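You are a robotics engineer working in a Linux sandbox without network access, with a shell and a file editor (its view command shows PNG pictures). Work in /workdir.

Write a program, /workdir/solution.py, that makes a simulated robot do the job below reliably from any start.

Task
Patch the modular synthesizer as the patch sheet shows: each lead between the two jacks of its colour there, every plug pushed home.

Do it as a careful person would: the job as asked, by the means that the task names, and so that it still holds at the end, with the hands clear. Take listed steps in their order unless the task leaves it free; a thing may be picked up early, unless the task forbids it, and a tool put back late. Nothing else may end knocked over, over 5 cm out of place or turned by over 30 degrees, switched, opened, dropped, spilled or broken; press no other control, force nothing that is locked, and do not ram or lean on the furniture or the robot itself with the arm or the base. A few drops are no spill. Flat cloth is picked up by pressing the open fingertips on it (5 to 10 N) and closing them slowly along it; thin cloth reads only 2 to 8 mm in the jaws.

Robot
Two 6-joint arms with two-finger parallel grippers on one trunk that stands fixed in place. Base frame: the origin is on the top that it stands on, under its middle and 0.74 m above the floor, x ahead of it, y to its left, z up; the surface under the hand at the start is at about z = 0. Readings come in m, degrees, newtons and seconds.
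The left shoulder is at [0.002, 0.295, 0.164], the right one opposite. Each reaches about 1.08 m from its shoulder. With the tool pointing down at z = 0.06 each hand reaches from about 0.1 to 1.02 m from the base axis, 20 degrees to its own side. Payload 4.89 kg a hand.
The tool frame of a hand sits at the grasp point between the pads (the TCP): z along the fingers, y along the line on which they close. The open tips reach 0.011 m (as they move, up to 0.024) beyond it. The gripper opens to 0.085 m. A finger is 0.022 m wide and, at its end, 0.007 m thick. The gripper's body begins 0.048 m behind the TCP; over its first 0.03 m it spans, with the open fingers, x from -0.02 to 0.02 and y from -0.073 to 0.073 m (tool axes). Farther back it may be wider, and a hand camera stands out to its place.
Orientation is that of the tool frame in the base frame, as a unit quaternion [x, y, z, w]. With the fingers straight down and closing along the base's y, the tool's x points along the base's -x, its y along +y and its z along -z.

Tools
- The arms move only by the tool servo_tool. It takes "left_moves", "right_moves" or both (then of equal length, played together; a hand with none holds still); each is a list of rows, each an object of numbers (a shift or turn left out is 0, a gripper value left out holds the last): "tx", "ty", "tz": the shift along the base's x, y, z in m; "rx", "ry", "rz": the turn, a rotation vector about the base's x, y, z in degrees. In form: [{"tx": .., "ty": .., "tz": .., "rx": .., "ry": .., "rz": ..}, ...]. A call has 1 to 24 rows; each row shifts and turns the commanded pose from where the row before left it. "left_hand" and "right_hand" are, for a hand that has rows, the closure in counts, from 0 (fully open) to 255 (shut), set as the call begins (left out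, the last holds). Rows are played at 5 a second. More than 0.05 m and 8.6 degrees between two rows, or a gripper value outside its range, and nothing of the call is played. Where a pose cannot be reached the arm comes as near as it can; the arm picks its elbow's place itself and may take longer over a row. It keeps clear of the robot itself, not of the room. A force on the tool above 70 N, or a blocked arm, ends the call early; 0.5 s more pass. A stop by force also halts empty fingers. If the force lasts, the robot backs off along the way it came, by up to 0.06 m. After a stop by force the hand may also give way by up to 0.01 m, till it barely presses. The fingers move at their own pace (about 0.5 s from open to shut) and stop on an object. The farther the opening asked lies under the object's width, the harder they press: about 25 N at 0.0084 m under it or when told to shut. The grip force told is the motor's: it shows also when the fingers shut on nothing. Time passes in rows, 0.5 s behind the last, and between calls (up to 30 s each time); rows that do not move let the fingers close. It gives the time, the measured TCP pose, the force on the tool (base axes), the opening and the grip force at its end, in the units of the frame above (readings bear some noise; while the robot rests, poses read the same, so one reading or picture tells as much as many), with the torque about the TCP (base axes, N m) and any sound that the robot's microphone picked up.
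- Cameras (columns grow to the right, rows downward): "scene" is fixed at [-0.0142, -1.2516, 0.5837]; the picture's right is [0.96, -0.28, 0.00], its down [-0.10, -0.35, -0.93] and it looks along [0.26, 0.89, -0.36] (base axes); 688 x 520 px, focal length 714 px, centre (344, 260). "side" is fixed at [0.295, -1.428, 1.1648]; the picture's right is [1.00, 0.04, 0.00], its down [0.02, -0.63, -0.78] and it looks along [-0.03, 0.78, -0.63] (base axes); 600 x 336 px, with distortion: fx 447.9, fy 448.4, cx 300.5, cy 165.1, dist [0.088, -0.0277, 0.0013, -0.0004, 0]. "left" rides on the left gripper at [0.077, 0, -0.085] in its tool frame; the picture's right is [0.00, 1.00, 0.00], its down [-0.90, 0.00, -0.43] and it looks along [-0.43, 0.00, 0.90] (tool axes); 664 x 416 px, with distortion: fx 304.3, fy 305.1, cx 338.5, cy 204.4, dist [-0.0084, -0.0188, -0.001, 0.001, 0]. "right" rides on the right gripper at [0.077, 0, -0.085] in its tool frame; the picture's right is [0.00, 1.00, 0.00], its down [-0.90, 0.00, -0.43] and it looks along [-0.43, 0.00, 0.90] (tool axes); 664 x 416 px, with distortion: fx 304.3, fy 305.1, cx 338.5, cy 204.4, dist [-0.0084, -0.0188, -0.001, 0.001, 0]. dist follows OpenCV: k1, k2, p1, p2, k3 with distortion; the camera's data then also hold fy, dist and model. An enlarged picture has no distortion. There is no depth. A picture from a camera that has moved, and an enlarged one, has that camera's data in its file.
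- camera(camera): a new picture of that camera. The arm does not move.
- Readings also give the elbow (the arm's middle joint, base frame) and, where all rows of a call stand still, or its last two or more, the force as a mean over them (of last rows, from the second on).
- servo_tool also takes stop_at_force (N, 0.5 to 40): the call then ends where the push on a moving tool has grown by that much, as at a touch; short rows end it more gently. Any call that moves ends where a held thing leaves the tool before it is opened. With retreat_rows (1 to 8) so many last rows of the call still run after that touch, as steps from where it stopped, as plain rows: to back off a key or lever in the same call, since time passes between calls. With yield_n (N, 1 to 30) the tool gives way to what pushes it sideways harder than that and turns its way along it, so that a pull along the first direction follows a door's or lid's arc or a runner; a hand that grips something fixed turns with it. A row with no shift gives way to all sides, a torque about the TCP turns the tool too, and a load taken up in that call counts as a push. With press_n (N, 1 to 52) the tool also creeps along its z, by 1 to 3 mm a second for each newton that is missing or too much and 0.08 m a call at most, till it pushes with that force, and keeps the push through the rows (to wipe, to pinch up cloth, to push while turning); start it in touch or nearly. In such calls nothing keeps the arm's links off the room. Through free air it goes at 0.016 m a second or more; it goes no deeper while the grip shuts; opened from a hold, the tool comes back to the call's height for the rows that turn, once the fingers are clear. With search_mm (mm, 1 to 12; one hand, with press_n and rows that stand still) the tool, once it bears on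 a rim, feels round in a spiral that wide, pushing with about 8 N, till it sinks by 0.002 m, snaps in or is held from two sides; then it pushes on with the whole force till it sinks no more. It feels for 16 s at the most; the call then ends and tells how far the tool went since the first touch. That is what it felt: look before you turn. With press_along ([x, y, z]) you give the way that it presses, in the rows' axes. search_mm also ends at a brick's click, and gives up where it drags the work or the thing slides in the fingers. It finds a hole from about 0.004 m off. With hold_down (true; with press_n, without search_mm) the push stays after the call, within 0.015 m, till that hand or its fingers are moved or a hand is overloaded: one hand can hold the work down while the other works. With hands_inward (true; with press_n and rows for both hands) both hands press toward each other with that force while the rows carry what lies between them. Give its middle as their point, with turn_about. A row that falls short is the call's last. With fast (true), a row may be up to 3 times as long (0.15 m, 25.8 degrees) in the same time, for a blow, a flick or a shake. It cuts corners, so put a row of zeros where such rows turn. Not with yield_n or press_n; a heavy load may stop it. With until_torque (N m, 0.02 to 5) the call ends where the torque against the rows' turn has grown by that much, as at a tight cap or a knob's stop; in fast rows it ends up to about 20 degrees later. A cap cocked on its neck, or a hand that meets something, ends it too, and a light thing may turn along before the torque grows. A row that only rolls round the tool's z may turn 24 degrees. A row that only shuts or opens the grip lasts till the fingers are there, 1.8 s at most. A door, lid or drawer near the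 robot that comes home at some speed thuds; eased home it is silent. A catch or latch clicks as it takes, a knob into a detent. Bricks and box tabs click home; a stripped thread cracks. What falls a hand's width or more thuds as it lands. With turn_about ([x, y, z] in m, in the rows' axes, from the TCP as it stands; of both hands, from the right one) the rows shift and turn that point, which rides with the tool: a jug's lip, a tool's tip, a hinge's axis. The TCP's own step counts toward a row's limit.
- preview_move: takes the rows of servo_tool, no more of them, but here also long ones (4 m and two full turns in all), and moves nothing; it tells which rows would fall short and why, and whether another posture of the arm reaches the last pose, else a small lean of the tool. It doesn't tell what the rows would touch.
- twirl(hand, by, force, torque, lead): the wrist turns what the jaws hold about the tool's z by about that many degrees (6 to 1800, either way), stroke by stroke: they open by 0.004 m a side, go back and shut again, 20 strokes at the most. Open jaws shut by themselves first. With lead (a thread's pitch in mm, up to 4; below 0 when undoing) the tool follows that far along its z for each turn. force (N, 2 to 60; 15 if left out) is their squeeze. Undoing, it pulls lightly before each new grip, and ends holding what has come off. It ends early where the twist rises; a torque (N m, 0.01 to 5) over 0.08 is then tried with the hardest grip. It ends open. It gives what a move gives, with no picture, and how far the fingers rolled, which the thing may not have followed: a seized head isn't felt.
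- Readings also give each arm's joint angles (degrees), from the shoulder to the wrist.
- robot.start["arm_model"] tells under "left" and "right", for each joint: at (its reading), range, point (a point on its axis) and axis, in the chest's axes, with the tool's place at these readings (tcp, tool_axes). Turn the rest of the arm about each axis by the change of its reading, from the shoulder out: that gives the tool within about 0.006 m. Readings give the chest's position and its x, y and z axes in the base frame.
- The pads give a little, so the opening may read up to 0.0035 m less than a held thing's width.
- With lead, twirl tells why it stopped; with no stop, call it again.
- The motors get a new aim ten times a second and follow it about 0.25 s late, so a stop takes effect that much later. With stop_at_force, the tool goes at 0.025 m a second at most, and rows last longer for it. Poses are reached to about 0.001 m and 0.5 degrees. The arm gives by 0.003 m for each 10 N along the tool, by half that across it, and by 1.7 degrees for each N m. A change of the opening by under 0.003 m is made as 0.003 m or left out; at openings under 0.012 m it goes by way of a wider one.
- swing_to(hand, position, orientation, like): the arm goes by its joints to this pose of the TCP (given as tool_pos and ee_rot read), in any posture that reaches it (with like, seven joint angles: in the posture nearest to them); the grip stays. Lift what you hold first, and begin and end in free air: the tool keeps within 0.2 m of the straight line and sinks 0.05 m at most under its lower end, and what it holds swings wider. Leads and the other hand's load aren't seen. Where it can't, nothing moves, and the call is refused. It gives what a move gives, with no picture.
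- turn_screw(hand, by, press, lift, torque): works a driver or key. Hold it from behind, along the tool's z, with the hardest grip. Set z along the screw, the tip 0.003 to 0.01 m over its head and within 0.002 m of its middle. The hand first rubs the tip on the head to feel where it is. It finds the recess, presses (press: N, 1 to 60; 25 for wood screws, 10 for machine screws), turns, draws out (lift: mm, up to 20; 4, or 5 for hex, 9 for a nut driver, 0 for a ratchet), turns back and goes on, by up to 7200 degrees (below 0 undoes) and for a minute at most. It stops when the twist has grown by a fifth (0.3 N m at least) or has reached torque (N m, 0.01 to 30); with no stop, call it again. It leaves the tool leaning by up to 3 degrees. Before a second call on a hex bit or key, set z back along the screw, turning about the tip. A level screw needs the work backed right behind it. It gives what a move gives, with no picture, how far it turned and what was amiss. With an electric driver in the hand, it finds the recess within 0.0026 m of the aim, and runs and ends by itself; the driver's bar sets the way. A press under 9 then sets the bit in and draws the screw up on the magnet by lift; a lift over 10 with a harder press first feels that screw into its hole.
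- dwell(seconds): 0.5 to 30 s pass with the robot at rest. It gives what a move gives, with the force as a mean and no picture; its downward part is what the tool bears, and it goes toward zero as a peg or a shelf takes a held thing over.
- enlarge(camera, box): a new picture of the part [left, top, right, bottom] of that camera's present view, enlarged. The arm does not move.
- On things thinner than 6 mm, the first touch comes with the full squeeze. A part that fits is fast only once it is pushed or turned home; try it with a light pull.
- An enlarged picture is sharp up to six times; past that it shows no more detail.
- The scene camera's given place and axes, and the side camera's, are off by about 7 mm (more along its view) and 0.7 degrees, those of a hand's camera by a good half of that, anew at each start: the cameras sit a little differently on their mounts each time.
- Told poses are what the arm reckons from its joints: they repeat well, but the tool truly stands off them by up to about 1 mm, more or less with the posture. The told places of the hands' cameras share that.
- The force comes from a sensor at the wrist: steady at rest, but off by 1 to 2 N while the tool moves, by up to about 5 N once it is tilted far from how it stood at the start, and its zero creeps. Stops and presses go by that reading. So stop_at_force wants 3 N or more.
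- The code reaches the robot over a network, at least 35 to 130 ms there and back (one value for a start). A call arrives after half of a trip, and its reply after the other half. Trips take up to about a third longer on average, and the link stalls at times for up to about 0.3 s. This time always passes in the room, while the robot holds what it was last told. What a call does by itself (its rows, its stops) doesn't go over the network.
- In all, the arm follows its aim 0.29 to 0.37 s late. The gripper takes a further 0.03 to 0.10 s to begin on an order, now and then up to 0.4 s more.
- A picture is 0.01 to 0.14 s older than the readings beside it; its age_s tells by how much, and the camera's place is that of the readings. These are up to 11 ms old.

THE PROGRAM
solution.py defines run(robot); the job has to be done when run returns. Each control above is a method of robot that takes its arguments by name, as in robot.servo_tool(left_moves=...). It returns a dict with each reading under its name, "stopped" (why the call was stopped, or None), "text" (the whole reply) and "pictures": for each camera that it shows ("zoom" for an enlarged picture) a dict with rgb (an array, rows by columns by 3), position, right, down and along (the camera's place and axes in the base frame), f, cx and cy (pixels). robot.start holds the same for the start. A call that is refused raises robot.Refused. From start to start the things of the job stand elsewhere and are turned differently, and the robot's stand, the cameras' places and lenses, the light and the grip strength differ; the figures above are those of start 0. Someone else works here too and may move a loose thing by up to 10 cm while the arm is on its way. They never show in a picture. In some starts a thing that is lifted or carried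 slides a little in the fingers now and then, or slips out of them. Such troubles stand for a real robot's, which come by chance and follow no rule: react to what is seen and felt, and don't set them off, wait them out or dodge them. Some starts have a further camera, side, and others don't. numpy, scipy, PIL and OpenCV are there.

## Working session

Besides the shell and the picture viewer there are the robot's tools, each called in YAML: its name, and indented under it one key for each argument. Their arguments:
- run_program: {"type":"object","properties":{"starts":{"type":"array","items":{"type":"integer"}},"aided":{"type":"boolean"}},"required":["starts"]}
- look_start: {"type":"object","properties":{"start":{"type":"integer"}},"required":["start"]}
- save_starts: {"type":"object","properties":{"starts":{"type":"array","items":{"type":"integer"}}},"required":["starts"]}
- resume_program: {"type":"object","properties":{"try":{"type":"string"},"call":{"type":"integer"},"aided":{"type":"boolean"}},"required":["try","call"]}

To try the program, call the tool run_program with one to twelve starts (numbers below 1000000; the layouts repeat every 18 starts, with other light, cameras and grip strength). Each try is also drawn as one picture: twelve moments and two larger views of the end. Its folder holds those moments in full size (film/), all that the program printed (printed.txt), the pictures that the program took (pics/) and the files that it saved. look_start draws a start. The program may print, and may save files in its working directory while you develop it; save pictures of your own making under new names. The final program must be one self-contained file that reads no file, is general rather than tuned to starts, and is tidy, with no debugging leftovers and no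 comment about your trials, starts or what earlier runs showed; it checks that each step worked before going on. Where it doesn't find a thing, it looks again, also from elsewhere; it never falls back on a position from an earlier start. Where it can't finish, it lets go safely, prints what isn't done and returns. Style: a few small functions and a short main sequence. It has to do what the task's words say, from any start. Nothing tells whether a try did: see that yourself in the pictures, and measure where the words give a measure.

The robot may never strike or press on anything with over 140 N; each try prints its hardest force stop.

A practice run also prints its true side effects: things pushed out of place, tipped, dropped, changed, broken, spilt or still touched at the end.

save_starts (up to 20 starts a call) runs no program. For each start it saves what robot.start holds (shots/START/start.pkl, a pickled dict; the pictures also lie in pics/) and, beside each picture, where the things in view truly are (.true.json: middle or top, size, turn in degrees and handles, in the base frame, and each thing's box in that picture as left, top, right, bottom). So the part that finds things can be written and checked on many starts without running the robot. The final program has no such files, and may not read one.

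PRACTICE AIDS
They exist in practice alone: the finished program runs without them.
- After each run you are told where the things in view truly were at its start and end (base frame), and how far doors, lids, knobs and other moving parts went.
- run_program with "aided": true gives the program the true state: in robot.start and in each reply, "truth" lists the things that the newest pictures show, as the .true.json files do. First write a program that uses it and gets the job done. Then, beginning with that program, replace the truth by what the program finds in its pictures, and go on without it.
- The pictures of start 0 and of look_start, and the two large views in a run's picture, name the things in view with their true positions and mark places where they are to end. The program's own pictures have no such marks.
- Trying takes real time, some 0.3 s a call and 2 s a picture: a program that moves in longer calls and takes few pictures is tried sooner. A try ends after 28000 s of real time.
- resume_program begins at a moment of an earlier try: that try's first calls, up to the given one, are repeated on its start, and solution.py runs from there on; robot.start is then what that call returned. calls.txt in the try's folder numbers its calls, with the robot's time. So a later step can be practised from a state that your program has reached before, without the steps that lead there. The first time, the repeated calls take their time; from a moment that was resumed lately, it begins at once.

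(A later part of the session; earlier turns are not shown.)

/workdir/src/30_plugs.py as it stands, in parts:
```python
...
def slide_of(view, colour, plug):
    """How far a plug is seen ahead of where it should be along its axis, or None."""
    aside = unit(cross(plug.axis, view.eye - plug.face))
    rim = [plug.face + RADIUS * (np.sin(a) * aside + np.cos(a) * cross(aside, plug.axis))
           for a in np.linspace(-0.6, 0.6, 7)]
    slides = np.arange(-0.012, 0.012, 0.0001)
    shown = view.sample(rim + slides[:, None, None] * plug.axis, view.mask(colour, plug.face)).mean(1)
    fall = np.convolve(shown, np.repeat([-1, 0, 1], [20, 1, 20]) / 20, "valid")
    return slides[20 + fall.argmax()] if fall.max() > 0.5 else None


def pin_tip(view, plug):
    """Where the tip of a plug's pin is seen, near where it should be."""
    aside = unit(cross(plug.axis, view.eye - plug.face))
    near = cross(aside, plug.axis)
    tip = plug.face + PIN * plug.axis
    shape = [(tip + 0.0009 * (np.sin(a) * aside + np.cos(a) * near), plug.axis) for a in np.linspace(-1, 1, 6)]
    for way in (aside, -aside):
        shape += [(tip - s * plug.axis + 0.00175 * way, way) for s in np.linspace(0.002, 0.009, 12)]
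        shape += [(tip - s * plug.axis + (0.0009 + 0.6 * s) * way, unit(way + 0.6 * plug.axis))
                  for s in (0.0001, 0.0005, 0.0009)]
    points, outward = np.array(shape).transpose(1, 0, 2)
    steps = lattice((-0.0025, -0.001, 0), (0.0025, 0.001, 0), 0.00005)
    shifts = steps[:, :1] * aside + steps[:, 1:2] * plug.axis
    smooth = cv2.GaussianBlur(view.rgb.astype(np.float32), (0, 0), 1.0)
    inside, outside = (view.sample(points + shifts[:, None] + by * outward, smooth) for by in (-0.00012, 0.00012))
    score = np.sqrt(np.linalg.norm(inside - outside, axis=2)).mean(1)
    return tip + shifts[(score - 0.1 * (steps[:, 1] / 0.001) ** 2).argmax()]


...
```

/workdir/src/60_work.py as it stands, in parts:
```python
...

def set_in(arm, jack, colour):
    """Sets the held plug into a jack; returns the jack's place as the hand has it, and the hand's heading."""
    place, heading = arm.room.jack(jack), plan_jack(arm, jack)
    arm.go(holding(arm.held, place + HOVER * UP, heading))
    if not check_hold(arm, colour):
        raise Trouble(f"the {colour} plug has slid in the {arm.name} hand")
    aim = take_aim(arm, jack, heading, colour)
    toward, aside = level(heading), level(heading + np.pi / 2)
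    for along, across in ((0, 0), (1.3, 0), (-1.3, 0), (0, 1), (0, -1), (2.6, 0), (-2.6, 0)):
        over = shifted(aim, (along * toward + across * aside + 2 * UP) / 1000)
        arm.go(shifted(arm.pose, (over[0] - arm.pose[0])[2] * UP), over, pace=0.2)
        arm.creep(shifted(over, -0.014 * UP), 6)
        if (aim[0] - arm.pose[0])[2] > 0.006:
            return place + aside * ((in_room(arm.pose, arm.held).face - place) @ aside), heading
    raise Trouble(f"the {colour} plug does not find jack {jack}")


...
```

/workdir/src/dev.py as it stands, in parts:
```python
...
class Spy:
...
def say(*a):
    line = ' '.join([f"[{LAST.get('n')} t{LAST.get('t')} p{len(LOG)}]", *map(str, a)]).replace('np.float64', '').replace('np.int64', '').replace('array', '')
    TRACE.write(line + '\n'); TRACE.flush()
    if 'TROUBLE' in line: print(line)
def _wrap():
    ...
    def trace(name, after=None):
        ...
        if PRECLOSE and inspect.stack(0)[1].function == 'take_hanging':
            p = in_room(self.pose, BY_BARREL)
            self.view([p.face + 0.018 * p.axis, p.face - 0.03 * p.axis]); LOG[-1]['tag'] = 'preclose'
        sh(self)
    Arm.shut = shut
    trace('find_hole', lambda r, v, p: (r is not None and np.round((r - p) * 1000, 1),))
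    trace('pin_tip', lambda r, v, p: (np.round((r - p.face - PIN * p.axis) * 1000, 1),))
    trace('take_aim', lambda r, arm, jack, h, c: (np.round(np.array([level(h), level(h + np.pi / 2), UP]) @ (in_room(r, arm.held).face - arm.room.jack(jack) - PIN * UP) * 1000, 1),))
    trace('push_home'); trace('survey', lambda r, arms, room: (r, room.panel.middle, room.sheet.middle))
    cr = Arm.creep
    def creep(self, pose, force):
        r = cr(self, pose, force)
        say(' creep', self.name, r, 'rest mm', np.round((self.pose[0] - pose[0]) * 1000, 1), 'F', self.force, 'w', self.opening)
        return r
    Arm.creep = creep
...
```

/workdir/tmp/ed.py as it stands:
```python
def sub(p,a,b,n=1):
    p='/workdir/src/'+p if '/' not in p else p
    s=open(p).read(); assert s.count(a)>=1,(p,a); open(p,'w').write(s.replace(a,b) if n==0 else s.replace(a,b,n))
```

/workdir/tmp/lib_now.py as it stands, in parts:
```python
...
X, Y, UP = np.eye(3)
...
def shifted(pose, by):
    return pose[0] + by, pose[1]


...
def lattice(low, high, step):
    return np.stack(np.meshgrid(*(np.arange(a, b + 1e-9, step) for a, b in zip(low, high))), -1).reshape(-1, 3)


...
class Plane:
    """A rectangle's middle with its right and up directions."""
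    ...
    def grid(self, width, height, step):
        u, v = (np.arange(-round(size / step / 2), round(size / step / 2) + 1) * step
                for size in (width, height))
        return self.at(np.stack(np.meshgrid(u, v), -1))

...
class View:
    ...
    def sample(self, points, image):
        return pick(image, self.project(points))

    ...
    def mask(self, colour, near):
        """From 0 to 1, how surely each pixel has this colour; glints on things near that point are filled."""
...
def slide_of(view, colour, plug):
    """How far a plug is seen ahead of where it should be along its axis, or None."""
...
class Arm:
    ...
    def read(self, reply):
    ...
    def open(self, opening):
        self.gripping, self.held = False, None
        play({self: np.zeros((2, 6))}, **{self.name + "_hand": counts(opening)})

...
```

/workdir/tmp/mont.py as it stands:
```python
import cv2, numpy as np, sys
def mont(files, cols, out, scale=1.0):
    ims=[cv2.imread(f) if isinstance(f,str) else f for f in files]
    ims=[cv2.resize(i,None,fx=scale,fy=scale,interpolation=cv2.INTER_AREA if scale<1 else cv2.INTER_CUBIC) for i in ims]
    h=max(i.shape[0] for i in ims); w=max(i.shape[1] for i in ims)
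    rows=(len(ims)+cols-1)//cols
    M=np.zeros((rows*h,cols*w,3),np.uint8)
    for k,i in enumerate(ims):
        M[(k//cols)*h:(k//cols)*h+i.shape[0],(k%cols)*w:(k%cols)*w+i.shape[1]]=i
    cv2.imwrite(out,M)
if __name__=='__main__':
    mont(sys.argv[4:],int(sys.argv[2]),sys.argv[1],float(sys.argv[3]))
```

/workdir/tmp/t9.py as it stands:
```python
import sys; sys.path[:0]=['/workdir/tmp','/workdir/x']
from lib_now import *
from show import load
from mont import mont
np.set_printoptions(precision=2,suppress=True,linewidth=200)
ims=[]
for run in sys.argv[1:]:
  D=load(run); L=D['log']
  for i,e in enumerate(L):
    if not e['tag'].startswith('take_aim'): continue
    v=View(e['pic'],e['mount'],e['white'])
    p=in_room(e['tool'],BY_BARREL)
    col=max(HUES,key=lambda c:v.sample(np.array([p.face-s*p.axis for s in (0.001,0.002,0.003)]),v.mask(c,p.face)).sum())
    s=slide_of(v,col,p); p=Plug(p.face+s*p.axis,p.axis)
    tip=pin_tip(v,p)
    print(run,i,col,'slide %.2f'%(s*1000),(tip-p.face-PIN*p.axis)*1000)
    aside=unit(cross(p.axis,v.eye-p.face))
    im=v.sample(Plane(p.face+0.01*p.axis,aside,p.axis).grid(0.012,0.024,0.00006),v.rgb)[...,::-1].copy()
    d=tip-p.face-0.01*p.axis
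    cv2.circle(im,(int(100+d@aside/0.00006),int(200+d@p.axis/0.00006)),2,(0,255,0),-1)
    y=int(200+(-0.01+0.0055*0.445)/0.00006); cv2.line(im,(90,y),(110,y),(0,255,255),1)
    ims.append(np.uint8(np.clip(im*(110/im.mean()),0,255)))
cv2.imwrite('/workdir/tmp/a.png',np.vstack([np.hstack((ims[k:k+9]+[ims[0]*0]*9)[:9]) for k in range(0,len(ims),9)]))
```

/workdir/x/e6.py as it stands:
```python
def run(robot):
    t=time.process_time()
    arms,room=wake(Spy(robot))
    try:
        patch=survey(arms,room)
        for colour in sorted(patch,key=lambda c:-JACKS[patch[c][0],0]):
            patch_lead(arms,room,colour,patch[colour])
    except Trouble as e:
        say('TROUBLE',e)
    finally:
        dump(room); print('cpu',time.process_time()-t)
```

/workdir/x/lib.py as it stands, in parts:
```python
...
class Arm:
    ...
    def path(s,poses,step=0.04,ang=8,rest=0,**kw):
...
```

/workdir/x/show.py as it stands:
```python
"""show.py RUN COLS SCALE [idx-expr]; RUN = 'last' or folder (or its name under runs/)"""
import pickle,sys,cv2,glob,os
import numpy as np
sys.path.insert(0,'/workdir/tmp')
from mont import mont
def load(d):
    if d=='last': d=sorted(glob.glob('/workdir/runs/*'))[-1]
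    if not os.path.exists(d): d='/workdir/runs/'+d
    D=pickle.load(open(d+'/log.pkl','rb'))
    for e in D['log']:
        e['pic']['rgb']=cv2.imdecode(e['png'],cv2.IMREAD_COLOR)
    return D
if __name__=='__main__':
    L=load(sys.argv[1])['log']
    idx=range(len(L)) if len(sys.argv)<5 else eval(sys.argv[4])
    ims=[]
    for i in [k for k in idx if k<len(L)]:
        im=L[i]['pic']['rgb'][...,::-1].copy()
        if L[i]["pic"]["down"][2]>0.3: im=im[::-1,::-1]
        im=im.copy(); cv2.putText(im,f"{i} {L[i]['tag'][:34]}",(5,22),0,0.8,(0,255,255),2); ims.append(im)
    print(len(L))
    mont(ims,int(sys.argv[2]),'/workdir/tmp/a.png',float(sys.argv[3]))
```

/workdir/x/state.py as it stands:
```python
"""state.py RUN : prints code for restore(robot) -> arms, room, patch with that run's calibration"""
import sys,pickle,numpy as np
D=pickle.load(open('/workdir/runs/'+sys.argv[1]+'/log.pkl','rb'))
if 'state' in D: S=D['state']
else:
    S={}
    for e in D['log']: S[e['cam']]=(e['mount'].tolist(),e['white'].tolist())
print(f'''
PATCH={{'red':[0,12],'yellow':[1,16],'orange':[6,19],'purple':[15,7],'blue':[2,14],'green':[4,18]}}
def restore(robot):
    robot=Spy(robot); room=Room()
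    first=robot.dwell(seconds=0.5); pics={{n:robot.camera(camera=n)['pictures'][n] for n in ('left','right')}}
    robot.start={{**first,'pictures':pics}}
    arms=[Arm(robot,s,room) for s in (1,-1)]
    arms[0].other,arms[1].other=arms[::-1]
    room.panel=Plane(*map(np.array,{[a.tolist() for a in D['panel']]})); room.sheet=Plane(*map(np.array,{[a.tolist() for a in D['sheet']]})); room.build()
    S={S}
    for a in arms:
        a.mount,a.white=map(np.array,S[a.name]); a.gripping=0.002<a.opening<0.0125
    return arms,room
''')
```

View /workdir/tmp/a.png

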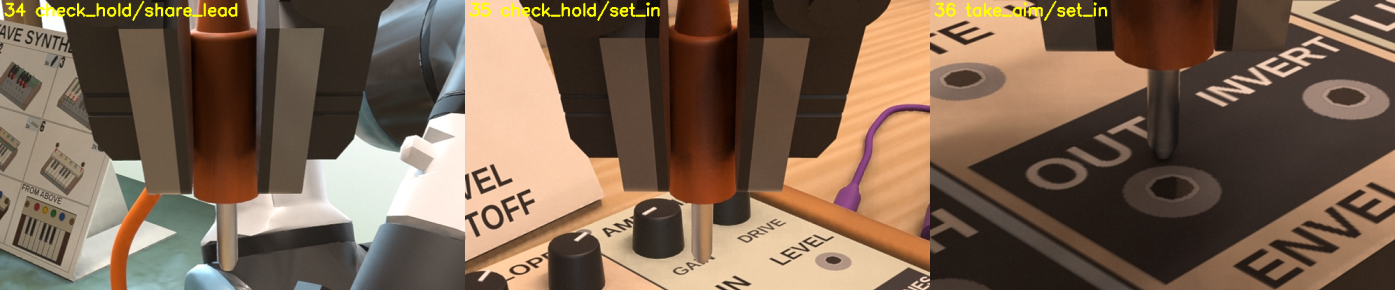

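```bash
cd /workdir && python - <<'E'
s=open('tmp/t9.py').read()
s=s.replace("s=slide_of(v,col,p); p=","col=e.get('colour','orange'); s0=slide_of(v,col,p); s=s0 or 0; p=").replace("'slide %.2f'%(s*1000)","'slide',s0")
s=s.replace("    ims.append(np.uint8(np.clip(im*(110/im.mean()),0,255)))","    m=v.sample(Plane(p.face+0.01*p.axis,aside,p.axis).grid(0.012,0.024,0.00006),v.mask(col,p.face))\n    ims.append(np.vstack([np.uint8(np.clip(im*(110/im.mean()),0,255)),np.uint8(np.dstack([m*255]*3))[:130]]))")
open('tmp/t9.py','w').write(s)
E
python tmp/t9.py 018_start0 018_start2 019_start2
```

```text
018_start0 40 orange slide -7.28583859910259e-17 [-0.42 -0.43 -0.05]
018_start0 43 orange slide -0.000800000000000068 [ 1.1  -0.33  0.45]
018_start2 36 orange slide 9.999999999992654e-05 [-0.03 -0.04  0.75]
019_start2 1 orange slide 9.999999999992654e-05 [0.07 0.08 0.8 ]
019_start2 3 orange slide 0.00019999999999992593 [-0.21 -0.21  0.5 ]
019_start2 5 orange slide 0.00019999999999992593 [-0.14 -0.14  0.7 ]
019_start2 7 orange slide -0.00010000000000007225 [-0.03 -0.03  0.55]
019_start2 9 orange slide 0.00019999999999992593 [0.28 0.28 0.05]
019_start2 11 orange slide -0.00010000000000007225 [-0.25 -0.24 -0.45]
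```

View /workdir/tmp/a.png

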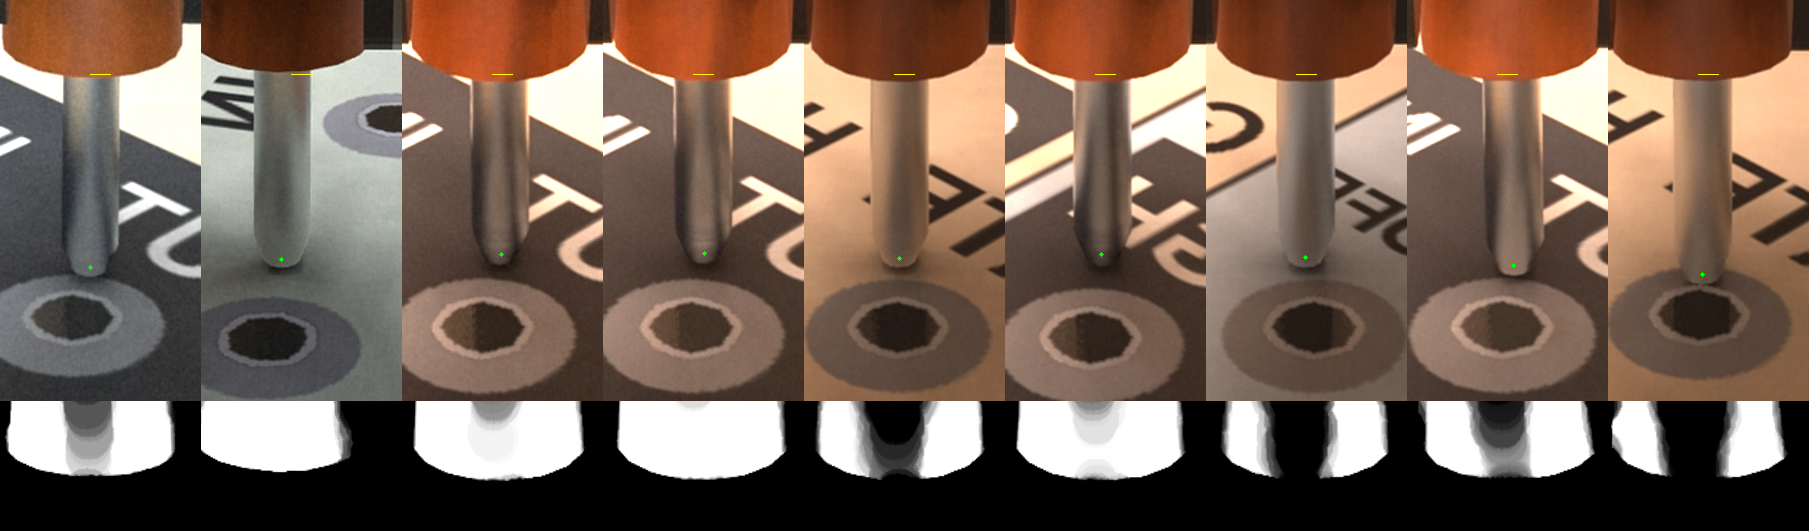

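```bash
cd /workdir && python - <<'E'
import sys; sys.path.insert(0,'tmp')
from ed import sub
sub('30_plugs.py','for a in np.linspace(-0.6, 0.6, 7)]','for a in np.linspace(-0.9, 0.9, 11)]')
sub('30_plugs.py','if fall.max() > 0.5 else None','if fall.max() > 0.3 else None')
sub('30_plugs.py','lattice((-0.0025, -0.001, 0), (0.0025, 0.001, 0), 0.00005)','lattice((-0.0025, -0.0018, 0), (0.0025, 0.0012, 0), 0.00005)')
sub('60_work.py','''        arm.creep(shifted(over, -0.014 * UP), 6)
        if (aim[0] - arm.pose[0])[2] > 0.006:
            return''','''        if sink(arm, aim[0][2]) > 0.005:
            return''')
sub('60_work.py','''def set_in(''','''def sink(arm, top):
    """Pushes the pin down for as long as it goes in; returns how far the tool is below that height."""
    for _ in range(4):
        arm.creep(shifted(arm.pose, (top - 0.011 - arm.pose[0][2]) * UP), 8)
        depth = top - arm.pose[0][2]
        if not 0.0014 < depth < 0.0075:
            break
    return depth


def set_in(''')
sub('dev.py',"    trace('push_home');","    trace('sink', lambda r, *a: (round(r * 1000, 1),))\n    trace('push_home');")
sub('dev.py',"        say(' creep',","        if inspect.stack(0)[1].function in ('push_home', 'pick_up'): say(' creep',")
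E
./mk.sh src/dev.py x/e6.py
```

```text
(no output)
```

run_program:
  starts: [0,2,5,9,10,14]
  aided: true

```text
start 0: the program ran to its end; ended at 193 s after 100 calls; force stops 0; side effects: mod orange b is still touched; picture: runs/020_start0/film.png
truly, at the start (base frame, m): red patch lead middle [0.156, 0.16, 0.003]; yellow patch lead middle [0.265, -0.345, 0.003]; yellow plug middle [0.207, -0.272, 0.006], turned -169.0 degrees; yellow plug middle [0.241, -0.25, 0.006], turned 42.0 degrees; blue patch lead middle [0.482, -0.374, 0.003]; blue plug middle [0.496, -0.278, 0.006], turned 60.0 degrees; blue plug middle [0.534, -0.292, 0.006], turned 131.0 degrees; green patch lead middle [0.373, -0.461, 0.003]; green plug middle [0.31, -0.387, 0.006], turned 169.0 degrees; green plug middle [0.345, -0.368, 0.006], turned -172.0 degrees; orange patch lead middle [0.398, 0.259, 0.003]; orange plug middle [0.382, 0.164, 0.006], turned -1.0 degrees; purple patch lead middle [0.381, -0.389, 0.007]; purple plug middle [0.353, -0.296, 0.006], turned 175.0 degrees; purple plug middle [0.393, -0.295, 0.006], turned 23.0 degrees; patch sheet middle [0.594, 0.02, 0.133], turned -84.0 degrees
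truly, at the end (base frame, m): red patch lead middle [0.156, 0.16, 0.003]; red plug middle [0.139, 0.064, 0.006], turned 143.0 degrees; red plug middle [0.179, 0.066, 0.006], turned 149.0 degrees; yellow patch lead middle [0.265, -0.345, 0.003]; yellow plug middle [0.207, -0.272, 0.006], turned -169.0 degrees; yellow plug middle [0.241, -0.25, 0.006], turned 42.0 degrees; blue patch lead middle [0.482, -0.374, 0.003]; blue plug middle [0.496, -0.278, 0.006], turned 60.0 degrees; blue plug middle [0.534, -0.292, 0.006], turned 131.0 degrees; green patch lead middle [0.373, -0.461, 0.003]; green plug middle [0.31, -0.387, 0.006], turned 169.0 degrees; green plug middle [0.345, -0.368, 0.006], turned -172.0 degrees; orange patch lead middle [0.249, -0.001, 0.391]; orange plug middle [0.239, -0.012, 0.233], turned 128.0 degrees; orange plug middle [0.249, -0.04, 0.452], turned -144.0 degrees; purple patch lead middle [0.381, -0.389, 0.007]
[100 t193.4 p33] share_lead TROUBLE the hanging orange plug was not caught well
[100 t193.4 p33] TROUBLE the hanging orange plug was not caught well
cpu 10.942463996999999

start 2: the program ran to its end; ended at 446 s after 235 calls; force stops 0; side effects: none; picture: runs/020_start2/film.png
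truly, at the start (base frame, m): red patch lead middle [0.198, 0.231, 0.003]; red plug middle [0.153, 0.145, 0.006], turned 125.0 degrees; red plug middle [0.191, 0.134, 0.006], turned 131.0 degrees; yellow patch lead middle [0.089, -0.194, 0.003]; yellow plug middle [0.055, -0.104, 0.006], turned 153.0 degrees; yellow plug middle [0.094, -0.098, 0.006], turned 27.0 degrees; blue patch lead middle [0.523, -0.281, 0.003]; blue plug middle [0.483, -0.192, 0.006], turned 93.0 degrees; blue plug middle [0.522, -0.183, 0.006], turned 163.0 degrees; green patch lead middle [0.202, -0.218, 0.003]; green plug middle [0.156, -0.133, 0.006], turned 53.0 degrees; green plug middle [0.195, -0.122, 0.006], turned 159.0 degrees; orange patch lead middle [0.338, 0.361, 0.003]; orange plug middle [0.342, 0.264, 0.006], turned 146.0 degrees; orange plug middle [0.381, 0.273, 0.006], turned 35.0 degrees; purple patch lead middle [0.403, -0.281, 0.003]
truly, at the end (base frame, m): red patch lead middle [0.198, 0.231, 0.003]; red plug middle [0.153, 0.145, 0.006], turned 125.0 degrees; red plug middle [0.191, 0.134, 0.006], turned 131.0 degrees; yellow patch lead middle [0.089, -0.194, 0.003]; yellow plug middle [0.055, -0.104, 0.006], turned 153.0 degrees; yellow plug middle [0.094, -0.098, 0.006], turned 27.0 degrees; blue patch lead middle [0.523, -0.281, 0.003]; blue plug middle [0.483, -0.192, 0.006], turned 93.0 degrees; blue plug middle [0.522, -0.183, 0.006], turned 163.0 degrees; green patch lead middle [0.202, -0.218, 0.003]; green plug middle [0.156, -0.133, 0.006], turned 53.0 degrees; green plug middle [0.195, -0.122, 0.006], turned 159.0 degrees; orange patch lead middle [0.343, -0.03, 0.113]; orange plug middle [0.276, 0.004, 0.059], turned -170.0 degrees; orange plug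 middle [0.313, -0.087, 0.059], turned 139.0 degrees; purple patch lead middle [0.277, 0.015, 0.077]
[235 t446.2 p62] push_home TROUBLE the plug in jack 15 did not go home
[235 t446.2 p62] TROUBLE the plug in jack 15 did not go home
cpu 17.378314573

start 5: the program ran to its end; ended at 249 s after 124 calls; force stops 0; side effects: mod orange b is still touched; picture: runs/020_start5/film.png
truly, at the start (base frame, m): red patch lead middle [0.224, 0.276, 0.003]; red plug middle [0.182, 0.188, 0.006], turned 127.0 degrees; red plug middle [0.221, 0.179, 0.006], turned 133.0 degrees; yellow patch lead middle [0.212, -0.313, 0.003]; yellow plug middle [0.182, -0.225, 0.006], turned 172.0 degrees; yellow plug middle [0.22, -0.215, 0.006], turned 22.0 degrees; blue patch lead middle [0.462, -0.398, 0.003]; blue plug middle [0.455, -0.302, 0.006], turned 72.0 degrees; blue plug middle [0.495, -0.307, 0.006], turned 143.0 degrees; green patch lead middle [0.256, -0.394, 0.003]; green plug middle [0.242, -0.297, 0.006], turned 83.0 degrees; green plug middle [0.282, -0.3, 0.006], turned 148.0 degrees; orange patch lead middle [0.387, 0.31, 0.003]; orange plug middle [0.361, 0.217, 0.006], turned 128.0 degrees; orange plug middle [0.401, 0.214, 0.006], turned 17.0 degrees; purple patch lead middle [0.328, -0.342, 0.003]
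truly, at the end (base frame, m): red patch lead middle [0.224, 0.276, 0.003]; red plug middle [0.182, 0.188, 0.006], turned 127.0 degrees; red plug middle [0.221, 0.179, 0.006], turned 133.0 degrees; yellow patch lead middle [0.212, -0.313, 0.003]; yellow plug middle [0.182, -0.225, 0.006], turned 172.0 degrees; yellow plug middle [0.22, -0.215, 0.006], turned 22.0 degrees; blue patch lead middle [0.462, -0.398, 0.003]; blue plug middle [0.455, -0.302, 0.006], turned 72.0 degrees; blue plug middle [0.495, -0.307, 0.006], turned 143.0 degrees; green patch lead middle [0.256, -0.394, 0.003]; green plug middle [0.242, -0.297, 0.006], turned 83.0 degrees; green plug middle [0.282, -0.3, 0.006], turned 148.0 degrees; orange patch lead middle [0.362, -0.139, 0.118]; orange plug middle [0.275, -0.091, 0.057], turned 69.0 degrees; orange plug middle [0.314, -0.185, 0.125], turned 172.0 degrees; purple patch lead middle [0.328, -0.342, 0.003]
[124 t249.2 p39] set_in TROUBLE the orange plug has slid in the right hand
[124 t249.2 p39] TROUBLE the orange plug has slid in the right hand
cpu 11.843140337

start 9: the program ran to its end; ended at 547 s after 287 calls; force stops 0; side effects: mod green b is still touched; picture: runs/020_start9/film.png
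truly, at the start (base frame, m): red patch lead middle [0.158, 0.219, 0.003]; red plug middle [0.195, 0.13, 0.006], turned 175.0 degrees; red plug middle [0.228, 0.152, 0.006], turned -179.0 degrees; yellow patch lead middle [0.217, -0.377, 0.003]; yellow plug middle [0.19, -0.285, 0.006], turned 148.0 degrees; yellow plug middle [0.229, -0.282, 0.006], turned 22.0 degrees; blue patch lead middle [0.588, -0.315, 0.003]; blue plug middle [0.563, -0.221, 0.006], turned 60.0 degrees; blue plug middle [0.603, -0.219, 0.006], turned 155.0 degrees; green patch lead middle [0.272, -0.249, 0.003]; green plug middle [0.214, -0.172, 0.006], turned 55.0 degrees; green plug middle [0.25, -0.155, 0.006], turned 177.0 degrees; orange patch lead middle [0.394, 0.31, 0.003]; orange plug middle [0.38, 0.214, 0.006], turned 1.0 degrees; purple patch lead middle [0.52, -0.329, 0.003]; purple plug middle [0.466, -0.249, 0.006], turned 166.0 degrees
truly, at the end (base frame, m): red patch lead middle [0.158, 0.219, 0.003]; red plug middle [0.195, 0.13, 0.006], turned 175.0 degrees; red plug middle [0.228, 0.152, 0.006], turned -179.0 degrees; yellow patch lead middle [0.217, -0.377, 0.003]; yellow plug middle [0.19, -0.285, 0.006], turned 148.0 degrees; yellow plug middle [0.229, -0.282, 0.006], turned 22.0 degrees; blue patch lead middle [0.588, -0.315, 0.003]; blue plug middle [0.563, -0.221, 0.006], turned 60.0 degrees; blue plug middle [0.603, -0.219, 0.006], turned 155.0 degrees; green patch lead middle [0.253, 0.0, 0.39]; green plug middle [0.245, 0.007, 0.232], turned 59.0 degrees; green plug middle [0.25, 0.04, 0.451], turned -39.0 degrees; orange patch lead middle [0.392, -0.121, 0.111]; orange plug middle [0.326, -0.096, 0.059], turned -150.0 degrees; orange plug middle [0.363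, -0.187, 0.059], turned 162.0 degrees; purple patch lead middle [0.383, -0.118, 0.127]
[287 t546.6 p76] share_lead TROUBLE the hanging green plug was not caught well
[287 t546.6 p76] TROUBLE the hanging green plug was not caught well
cpu 21.170078152

start 10: the program ran to its end; ended at 187 s after 98 calls; force stops 0; side effects: mod orange b is still touched; picture: runs/020_start10/film.png
truly, at the start (base frame, m): red patch lead middle [0.149, 0.267, 0.003]; red plug middle [0.183, 0.176, 0.006], turned 173.0 degrees; red plug middle [0.217, 0.197, 0.006], turned 179.0 degrees; yellow patch lead middle [0.155, -0.263, 0.003]; yellow plug middle [0.129, -0.17, 0.006], turned 147.0 degrees; yellow plug middle [0.169, -0.167, 0.006], turned 21.0 degrees; blue patch lead middle [0.419, -0.36, 0.003]; blue plug middle [0.424, -0.263, 0.006], turned 42.0 degrees; blue plug middle [0.463, -0.274, 0.006], turned 137.0 degrees; green patch lead middle [0.22, -0.321, 0.003]; green plug middle [0.248, -0.228, 0.006], turned 1.0 degrees; green plug middle [0.284, -0.247, 0.006], turned 123.0 degrees; orange patch lead middle [0.34, 0.344, 0.003]; orange plug middle [0.302, 0.255, 0.006], turned 120.0 degrees; orange plug middle [0.342, 0.247, 0.006], turned 9.0 degrees; purple patch lead middle [0.35, -0.342, 0.003]
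truly, at the end (base frame, m): red patch lead middle [0.149, 0.267, 0.003]; red plug middle [0.183, 0.176, 0.006], turned 173.0 degrees; red plug middle [0.217, 0.197, 0.006], turned 179.0 degrees; yellow patch lead middle [0.155, -0.263, 0.003]; yellow plug middle [0.129, -0.17, 0.006], turned 147.0 degrees; yellow plug middle [0.169, -0.167, 0.006], turned 21.0 degrees; blue patch lead middle [0.419, -0.36, 0.003]; blue plug middle [0.424, -0.263, 0.006], turned 42.0 degrees; blue plug middle [0.463, -0.274, 0.006], turned 137.0 degrees; green patch lead middle [0.22, -0.321, 0.003]; green plug middle [0.248, -0.228, 0.006], turned 1.0 degrees; green plug middle [0.284, -0.247, 0.006], turned 123.0 degrees; orange patch lead middle [0.216, 0.001, 0.391]; orange plug middle [0.205, -0.01, 0.233], turned 124.0 degrees; orange plug middle [0.217, -0.039, 0.452], turned -139.0 degrees; purple patch lead middle [0.35, -0.342, 0.003]
[98 t186.9 p32] share_lead TROUBLE the hanging orange plug was not caught well
[98 t186.9 p32] TROUBLE the hanging orange plug was not caught well
cpu 10.770976533

start 14: the program ran to its end; ended at 109 s after 57 calls; force stops 0; side effects: none; picture: runs/020_start14/film.png
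truly, at the start (base frame, m): red patch lead middle [0.125, 0.229, 0.003]; red plug middle [0.126, 0.132, 0.006], turned 153.0 degrees; red plug middle [0.165, 0.141, 0.006], turned 159.0 degrees; yellow patch lead middle [0.012, -0.223, 0.003]; yellow plug middle [0.049, -0.134, 0.006], turned 109.0 degrees; yellow plug middle [0.082, -0.156, 0.006], turned -16.0 degrees; blue patch lead middle [0.399, -0.321, 0.003]; blue plug middle [0.364, -0.231, 0.006], turned 90.0 degrees; blue plug middle [0.404, -0.224, 0.006], turned 160.0 degrees; green patch lead middle [0.122, -0.143, 0.003]; green plug middle [0.081, -0.055, 0.006], turned 43.0 degrees; green plug middle [0.12, -0.046, 0.006], turned 164.0 degrees; orange patch lead middle [0.205, 0.339, 0.003]; orange plug middle [0.176, 0.246, 0.006], turned 126.0 degrees; purple patch lead middle [0.272, -0.254, 0.003]; purple plug middle [0.281, -0.158, 0.006], turned 126.0 degrees
truly, at the end (base frame, m): red patch lead middle [0.125, 0.229, 0.003]; red plug middle [0.126, 0.132, 0.006], turned 153.0 degrees; red plug middle [0.165, 0.141, 0.006], turned 159.0 degrees; yellow patch lead middle [0.012, -0.223, 0.003]; yellow plug middle [0.049, -0.134, 0.006], turned 109.0 degrees; yellow plug middle [0.082, -0.156, 0.006], turned -16.0 degrees; blue patch lead middle [0.399, -0.321, 0.003]; blue plug middle [0.364, -0.231, 0.006], turned 90.0 degrees; blue plug middle [0.404, -0.224, 0.006], turned 160.0 degrees; green patch lead middle [0.122, -0.143, 0.003]; green plug middle [0.081, -0.055, 0.006], turned 43.0 degrees; green plug middle [0.12, -0.046, 0.006], turned 164.0 degrees; orange patch lead middle [0.205, 0.339, 0.003]; orange plug middle [0.176, 0.246, 0.006], turned 126.0 degrees; orange plug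 middle [0.216, 0.242, 0.006], turned 15.0 degrees; purple patch lead middle [0.272, -0.254, 0.003]
[57 t109.1 p23] pick_up TROUBLE the orange plug no longer lies where it did
[57 t109.1 p23] TROUBLE the orange plug no longer lies where it did
cpu 8.623970678000001
```

```bash
cd /workdir && for s in 0 10 9; do echo == $s; tail -7 runs/020_start$s/trace.txt | cut -c1-170; done; echo == 5; tail -24 runs/020_start5/trace.txt | cut -c1-170; echo == 2; tail -30 runs/020_start2/trace.txt | cut -c1-170; echo == 14; tail -5 runs/020_start14/trace.txt | cut -c1-220
cat > x/pics.py <<'E'
"""pics.py COLS SCALE RUN:i,j,... RUN:i ... (negative indices allowed; f3 = film frame, F = last film frame)"""
import sys,glob; sys.path[:0]=['/workdir/tmp','/workdir/x']
import cv2
from show import load
from mont import mont
ims=[]
for spec in sys.argv[3:]:
    run,idx=spec.split(':'); L=None
    for i in idx.split(','):
        if i[0]=='f':
            im=cv2.imread(sorted(glob.glob(f'/workdir/runs/{run}/film/*'))[int(i[1:])]); im=cv2.resize(im[40:471],(664,416)); tag=i
        else:
            L=L or load(run)['log']; e=L[int(i)]; im=e['pic']['rgb'][...,::-1]
            if e['pic']['down'][2]>0.3: im=im[::-1,::-1]
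            tag=f"{int(i)%len(L)} {e['tag'][:22]}"
        im=im.copy(); cv2.putText(im,f"{run[-8:].split('t')[-1]}: {tag}",(5,22),0,0.8,(0,255,255),2); ims.append(im)
mont(ims,int(sys.argv[1]),'/workdir/tmp/a.png',float(sys.argv[2]))
E
python x/pics.py 4 0.6 020_start0:-2,-1 020_start10:-1 020_start9:-1 020_start5:-5,-3,-2,-1 020_start2:-3,-2,-1 020_start14:-1
```

```text
== 0
[82 t162.7 p29] check_hold true-held(n,y,a) [([-0.8,  0.3, -1.8])] right True 0.0109 (([-1.1,  0. ,  0. ]), (34.9), (-0.0))
[82 t162.7 p29] check_hold true-held(n,y,a) [([ 8. ,  0.3, -0.5])] left False 0.0109 None
[90 t177.1 p31]  find hanging_plug orange ['0.89 [ 0.244  -0.0065  0.222 ] [ 0.2  -0.03 -0.98] err [1.1 1.2 2.8]']
[95 t183.5 p33]  find hanging_plug orange ['0.97 [ 0.2439 -0.0069  0.2223] [ 0.2  -0.01 -0.98] err [1.2 1.8 2.4]']
[98 t190.3 p33] check_hold true-held(n,y,a) [([ 2.4, -0.1, -2.5])] left False 0.0 None
[100 t193.4 p33] share_lead TROUBLE the hanging orange plug was not caught well
[100 t193.4 p33] TROUBLE the hanging orange plug was not caught well
== 10
[80 t156.5 p28] check_hold true-held(n,y,a) [([-1.1, -0.1, -1.5])] right True 0.0109 (([-0.6, -0. , -0.4]), (35.0), (0.0))
[80 t156.5 p28] check_hold true-held(n,y,a) [([ 7. , -0. ,  0.5])] left False 0.0109 None
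[88 t170.9 p30]  find hanging_plug orange ['0.88 [ 0.2081 -0.0023  0.2218] [ 0.16  0.01 -0.99] err [1.6 1.4 2.8]']
[93 t177.1 p32]  find hanging_plug orange ['0.78 [ 0.209  -0.0018  0.2221] [ 0.17  0.02 -0.98] err [0.9 1.1 2.5]']
[96 t183.9 p32] check_hold true-held(n,y,a) [([ 1.8,  0.3, -2.6])] left False 0.0 None
[98 t186.9 p32] share_lead TROUBLE the hanging orange plug was not caught well
[98 t186.9 p32] TROUBLE the hanging orange plug was not caught well
== 9
[269 t517.5 p72] check_hold true-held(n,y,a) [([-0.3, -0.1, -1.2])] left True 0.0109 (([ 0. , -0. , -0.6]), (34.9), (0.0))
[269 t517.5 p72] check_hold true-held(n,y,a) [([ 8. , -0.9, -1.4])] right False 0.0109 None
[277 t531.5 p74]  find hanging_plug green ['1.00 [ 0.25   -0.0034  0.2226] [ 0.2   0.02 -0.98] err [0.  1.7 2.1]']
[282 t537.4 p76]  find hanging_plug green ['1.00 [ 0.2499 -0.0035  0.2228] [ 0.2   0.   -0.98] err [0.2 1.6 1.9]']
[285 t543.9 p76] check_hold true-held(n,y,a) [([-1.2, -1.2, -0.8])] right False 0.0 None
[287 t546.6 p76] share_lead TROUBLE the hanging green plug was not caught well
[287 t546.6 p76] TROUBLE the hanging green plug was not caught well
== 5
[77 t160.0 p28]  find hanging_plug orange ['1.00 [ 0.181  -0.0108  0.1811] [-0.02  0.1  -0.99] err [-0.2  1.9  2.5]']
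[81 t166.8 p29] check_hold true-held(n,y,a) [([-0.9, -0.8, -1.6])] right True 0.0108 (([-0.8,  0. , -1.3]), (34.9), (-0.0))
[81 t166.8 p29] check_hold true-held(n,y,a) [([7.2, 0.4, 2. ])] left False 0.0108 None
[89 t182.0 p31]  find hanging_plug orange ['0.68 [0.2155 0.0023 0.2203] [ 0.2  -0.19 -0.96] err [ 0.5 -0.3  6.6]']
[94 t188.5 p33]  find hanging_plug orange ['0.82 [0.2146 0.0019 0.224 ] [ 0.26 -0.07 -0.96] err [2.1 1.3 2.9]']
[98 t195.8 p34] check_hold true-held(n,y,a) [([ 2.8, -0.2, -3.5])] left True 0.0108 (([ 0.3, -0. ,  0.2]), (34.6), (-0.0))
[99 t195.8 p35] check_hold true-held(n,y,a) [([-1.4, -0.1, -2.2])] right True 0.0108 (([-0.8,  0. , -1.2]), (34.9), (-0.0))
[99 t195.8 p35] share_lead
[101 t207.3 p35] plan_jack 135
[103 t208.5 p36] check_hold true-held(n,y,a) [([ 3. , -0.1, -3. ])] left True 0.0108 (([ 0.6, -0. ,  0.6]), (34.6), (-0.0))
[106 t213.4 p37] pin_tip [-0.4 -0.4  0.3]
[106 t213.4 p37] find_hole [-1.9  0.4  0. ]
[106 t213.4 p37] take_aim [-2.7  0.4 -2.5]
[111 t222.6 p37] sink 8.8
[111 t222.6 p37] set_in left 6 [ 1.7 -2.   2.7]
[116 t233.3 p37]   call servo_tool ['stop_at_force'] stopped in row 17 (left hand): the force on the tool changed by as much as was asked; the commanded pose now l ['hear
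[116 t233.3 p37]  creep left True rest mm [-0.2 -0.5 17.2] F [-1.5  2.4 -0.2] w 0.0072
[119 t237.1 p38] rise_in 6 0.3 [[0.276, -0.096, 0.059], [0.226, -0.174, 0.153]]
[121 t245.0 p38]   call servo_tool []  ['heard: pop']
[122 t246.4 p38] push_home
[122 t246.4 p38] plan_jack -90
[124 t249.2 p39] check_hold true-held(n,y,a) [([-0. , -1.1, -3.5])] right False 0.0108 None
[124 t249.2 p39] set_in TROUBLE the orange plug has slid in the right hand
[124 t249.2 p39] TROUBLE the orange plug has slid in the right hand
== 2
[171 t331.1 p50] check_hold true-held(n,y,a) [] right False 0.0107 None
[179 t344.9 p52]  find hanging_plug purple ['1.00 [ 0.1916 -0.0041  0.2157] [ 0.2   0.02 -0.98]']
[184 t351.1 p54]  find hanging_plug purple ['1.00 [ 0.1917 -0.0042  0.2158] [ 0.21 -0.01 -0.98]']
[188 t357.8 p55] check_hold true-held(n,y,a) [] right True 0.0107 (([-0.1,  0. , -0.2]), (35.0), (-0.0))
[189 t357.8 p56] check_hold true-held(n,y,a) [] left True 0.0107 (([-0.2,  0. , -0.4]), (35.0), (-0.0))
[189 t357.8 p56] share_lead
[191 t368.6 p56] plan_jack -135
[193 t369.7 p57] check_hold true-held(n,y,a) [] right True 0.0107 (([-0.2,  0. , -0.3]), (35.0), (-0.0))
[196 t374.2 p58] pin_tip [-0.4  0.4  1.2]
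[196 t374.2 p58] find_hole [-1.7 -2.5  0. ]
[196 t374.2 p58] take_aim [ 3.1  1.  -1.4]
[199 t379.6 p58] sink 7.9
[199 t379.6 p58] set_in right 7 [-0.5 -1.7  4.8]
[204 t390.1 p58]   call servo_tool ['stop_at_force'] stopped in row 18 (right hand): the force on the tool changed by as much as was asked; the commanded pose now  ['hear
[204 t390.1 p58]  creep right True rest mm [ 0.9  0.7 15.7] F [-0.8  0.1 -3.8] w 0.0075
[207 t393.6 p59] rise_in 7 -2.2 []
[210 t401.6 p59] push_home
[210 t401.6 p59] plan_jack 135
[213 t408.5 p60] check_hold true-held(n,y,a) [] left True 0.0107 (([-0.2,  0. , -0.4]), (35.0), (-0.0))
[216 t412.5 p61] pin_tip [-0.2 -0.2  0.4]
[216 t412.5 p61] find_hole [-0.8  0.6  0. ]
[216 t412.5 p61] take_aim [ 0.1 -0.1 -0.9]
[219 t418.1 p61] sink 8.5
[219 t418.1 p61] set_in left 15 [-0.4  0.3  4.7]
[224 t426.5 p61]  creep left True rest mm [ 0.2 -0.6 23.8] F [-0.4  0.7  0.9] w 0.0067
[229 t434.8 p61]   call servo_tool ['stop_at_force'] stopped in row 15 (left hand): the force on the tool changed by as much as was asked; the commanded pose now l ['hear
[229 t434.8 p61]  creep left True rest mm [-0.7  0.8 20. ] F [-1.1  1.8  0. ] w 0.0064
[232 t438.3 p62] rise_in 15 0.0 []
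[235 t446.2 p62] push_home TROUBLE the plug in jack 15 did not go home
[235 t446.2 p62] TROUBLE the plug in jack 15 did not go home
== 14
[52 t97.0 p22]  find lying_plugs orange ['1.00 [0.2138 0.2314 0.0071] [-0.1  -0.99  0.03] err [ 1.2  0.1 -0.9]', '0.98 [0.1745 0.2353 0.007 ] [-0.1  -0.99  0.02] err [ 0.4  0.3 -0.8]']
[52 t97.0 p22] plan_pick ('left', ([0.2138, 0.2314, 0.0071]), ([ 0.97,  0.  , -0.26]), 0.024)
[57 t109.1 p23]  find pick_up orange []
[57 t109.1 p23] pick_up TROUBLE the orange plug no longer lies where it did
[57 t109.1 p23] TROUBLE the orange plug no longer lies where it did
```

View /workdir/tmp/a.png

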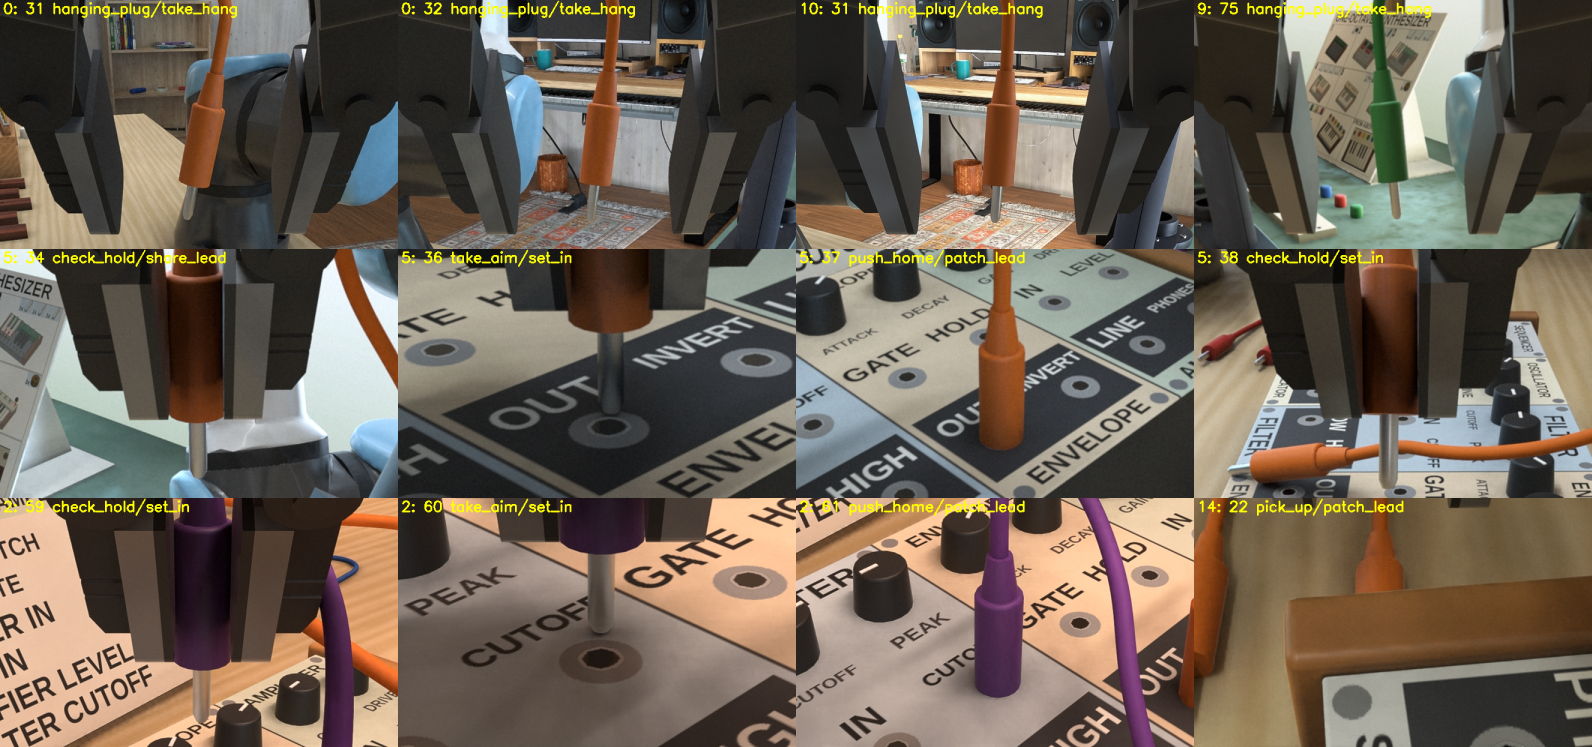

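```bash
cd /workdir && ls runs/020_start10/film runs/020_start5/film | tr '\n' ' '; sed -n 219,230p runs/020_start2/calls.txt | tr '\n' ';'; sed -n 116,124p runs/020_start5/calls.txt | tr '\n' ';'; python - <<'E'
import cv2,glob,numpy as np
ims=[]
for run,k in (('020_start10',-1),('020_start10',-2),('020_start5',-2),('020_start5',-1),('020_start9',-1),('020_start2',-1)):
    f=sorted(glob.glob(f'/workdir/runs/{run}/film/*'))[k]; im=cv2.imread(f); print(im.shape)
    im=cv2.resize(im[0:360,200:560],(540,540),interpolation=cv2.INTER_CUBIC); cv2.putText(im,run[4:]+' '+f.split('/')[-1],(5,22),0,0.7,(0,255,255),2); ims.append(im)
cv2.imwrite('/workdir/tmp/a.png',np.vstack([np.hstack(ims[:3]),np.hstack(ims[3:])]))
E
```

```text
runs/020_start10/film: 00_0s.png 01_11s.png 02_31s.png 03_44s.png 04_64s.png 05_75s.png 06_92s.png 07_103s.png 08_126s.png 09_144s.png 10_171s.png 11_187s.png  runs/020_start5/film: 00_0s.png 01_21s.png 02_40s.png 03_57s.png 04_76s.png 05_92s.png 06_112s.png 07_140s.png 08_165s.png 09_185s.png 10_219s.png 11_249s.png 219 418.1 s servo_tool;220 419.4 s servo_tool;221 421.2 s servo_tool;222 422.5 s servo_tool;223 423.7 s servo_tool;224 426.5 s servo_tool;225 427.8 s servo_tool;226 428.8 s servo_tool;227 429.9 s servo_tool;228 431.1 s servo_tool;229 434.8 s servo_tool;230 436.0 s servo_tool;116 233.3 s servo_tool;117 234.7 s servo_tool;118 237.1 s servo_tool;119 237.2 s enlarge;120 239.3 s servo_tool;121 245.0 s servo_tool;122 246.4 s servo_tool;123 249.2 s servo_tool;124 249.3 s enlarge;(400, 640, 3)
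(400, 640, 3)
(400, 640, 3)
(400, 640, 3)
(400, 640, 3)
(400, 640, 3)
```

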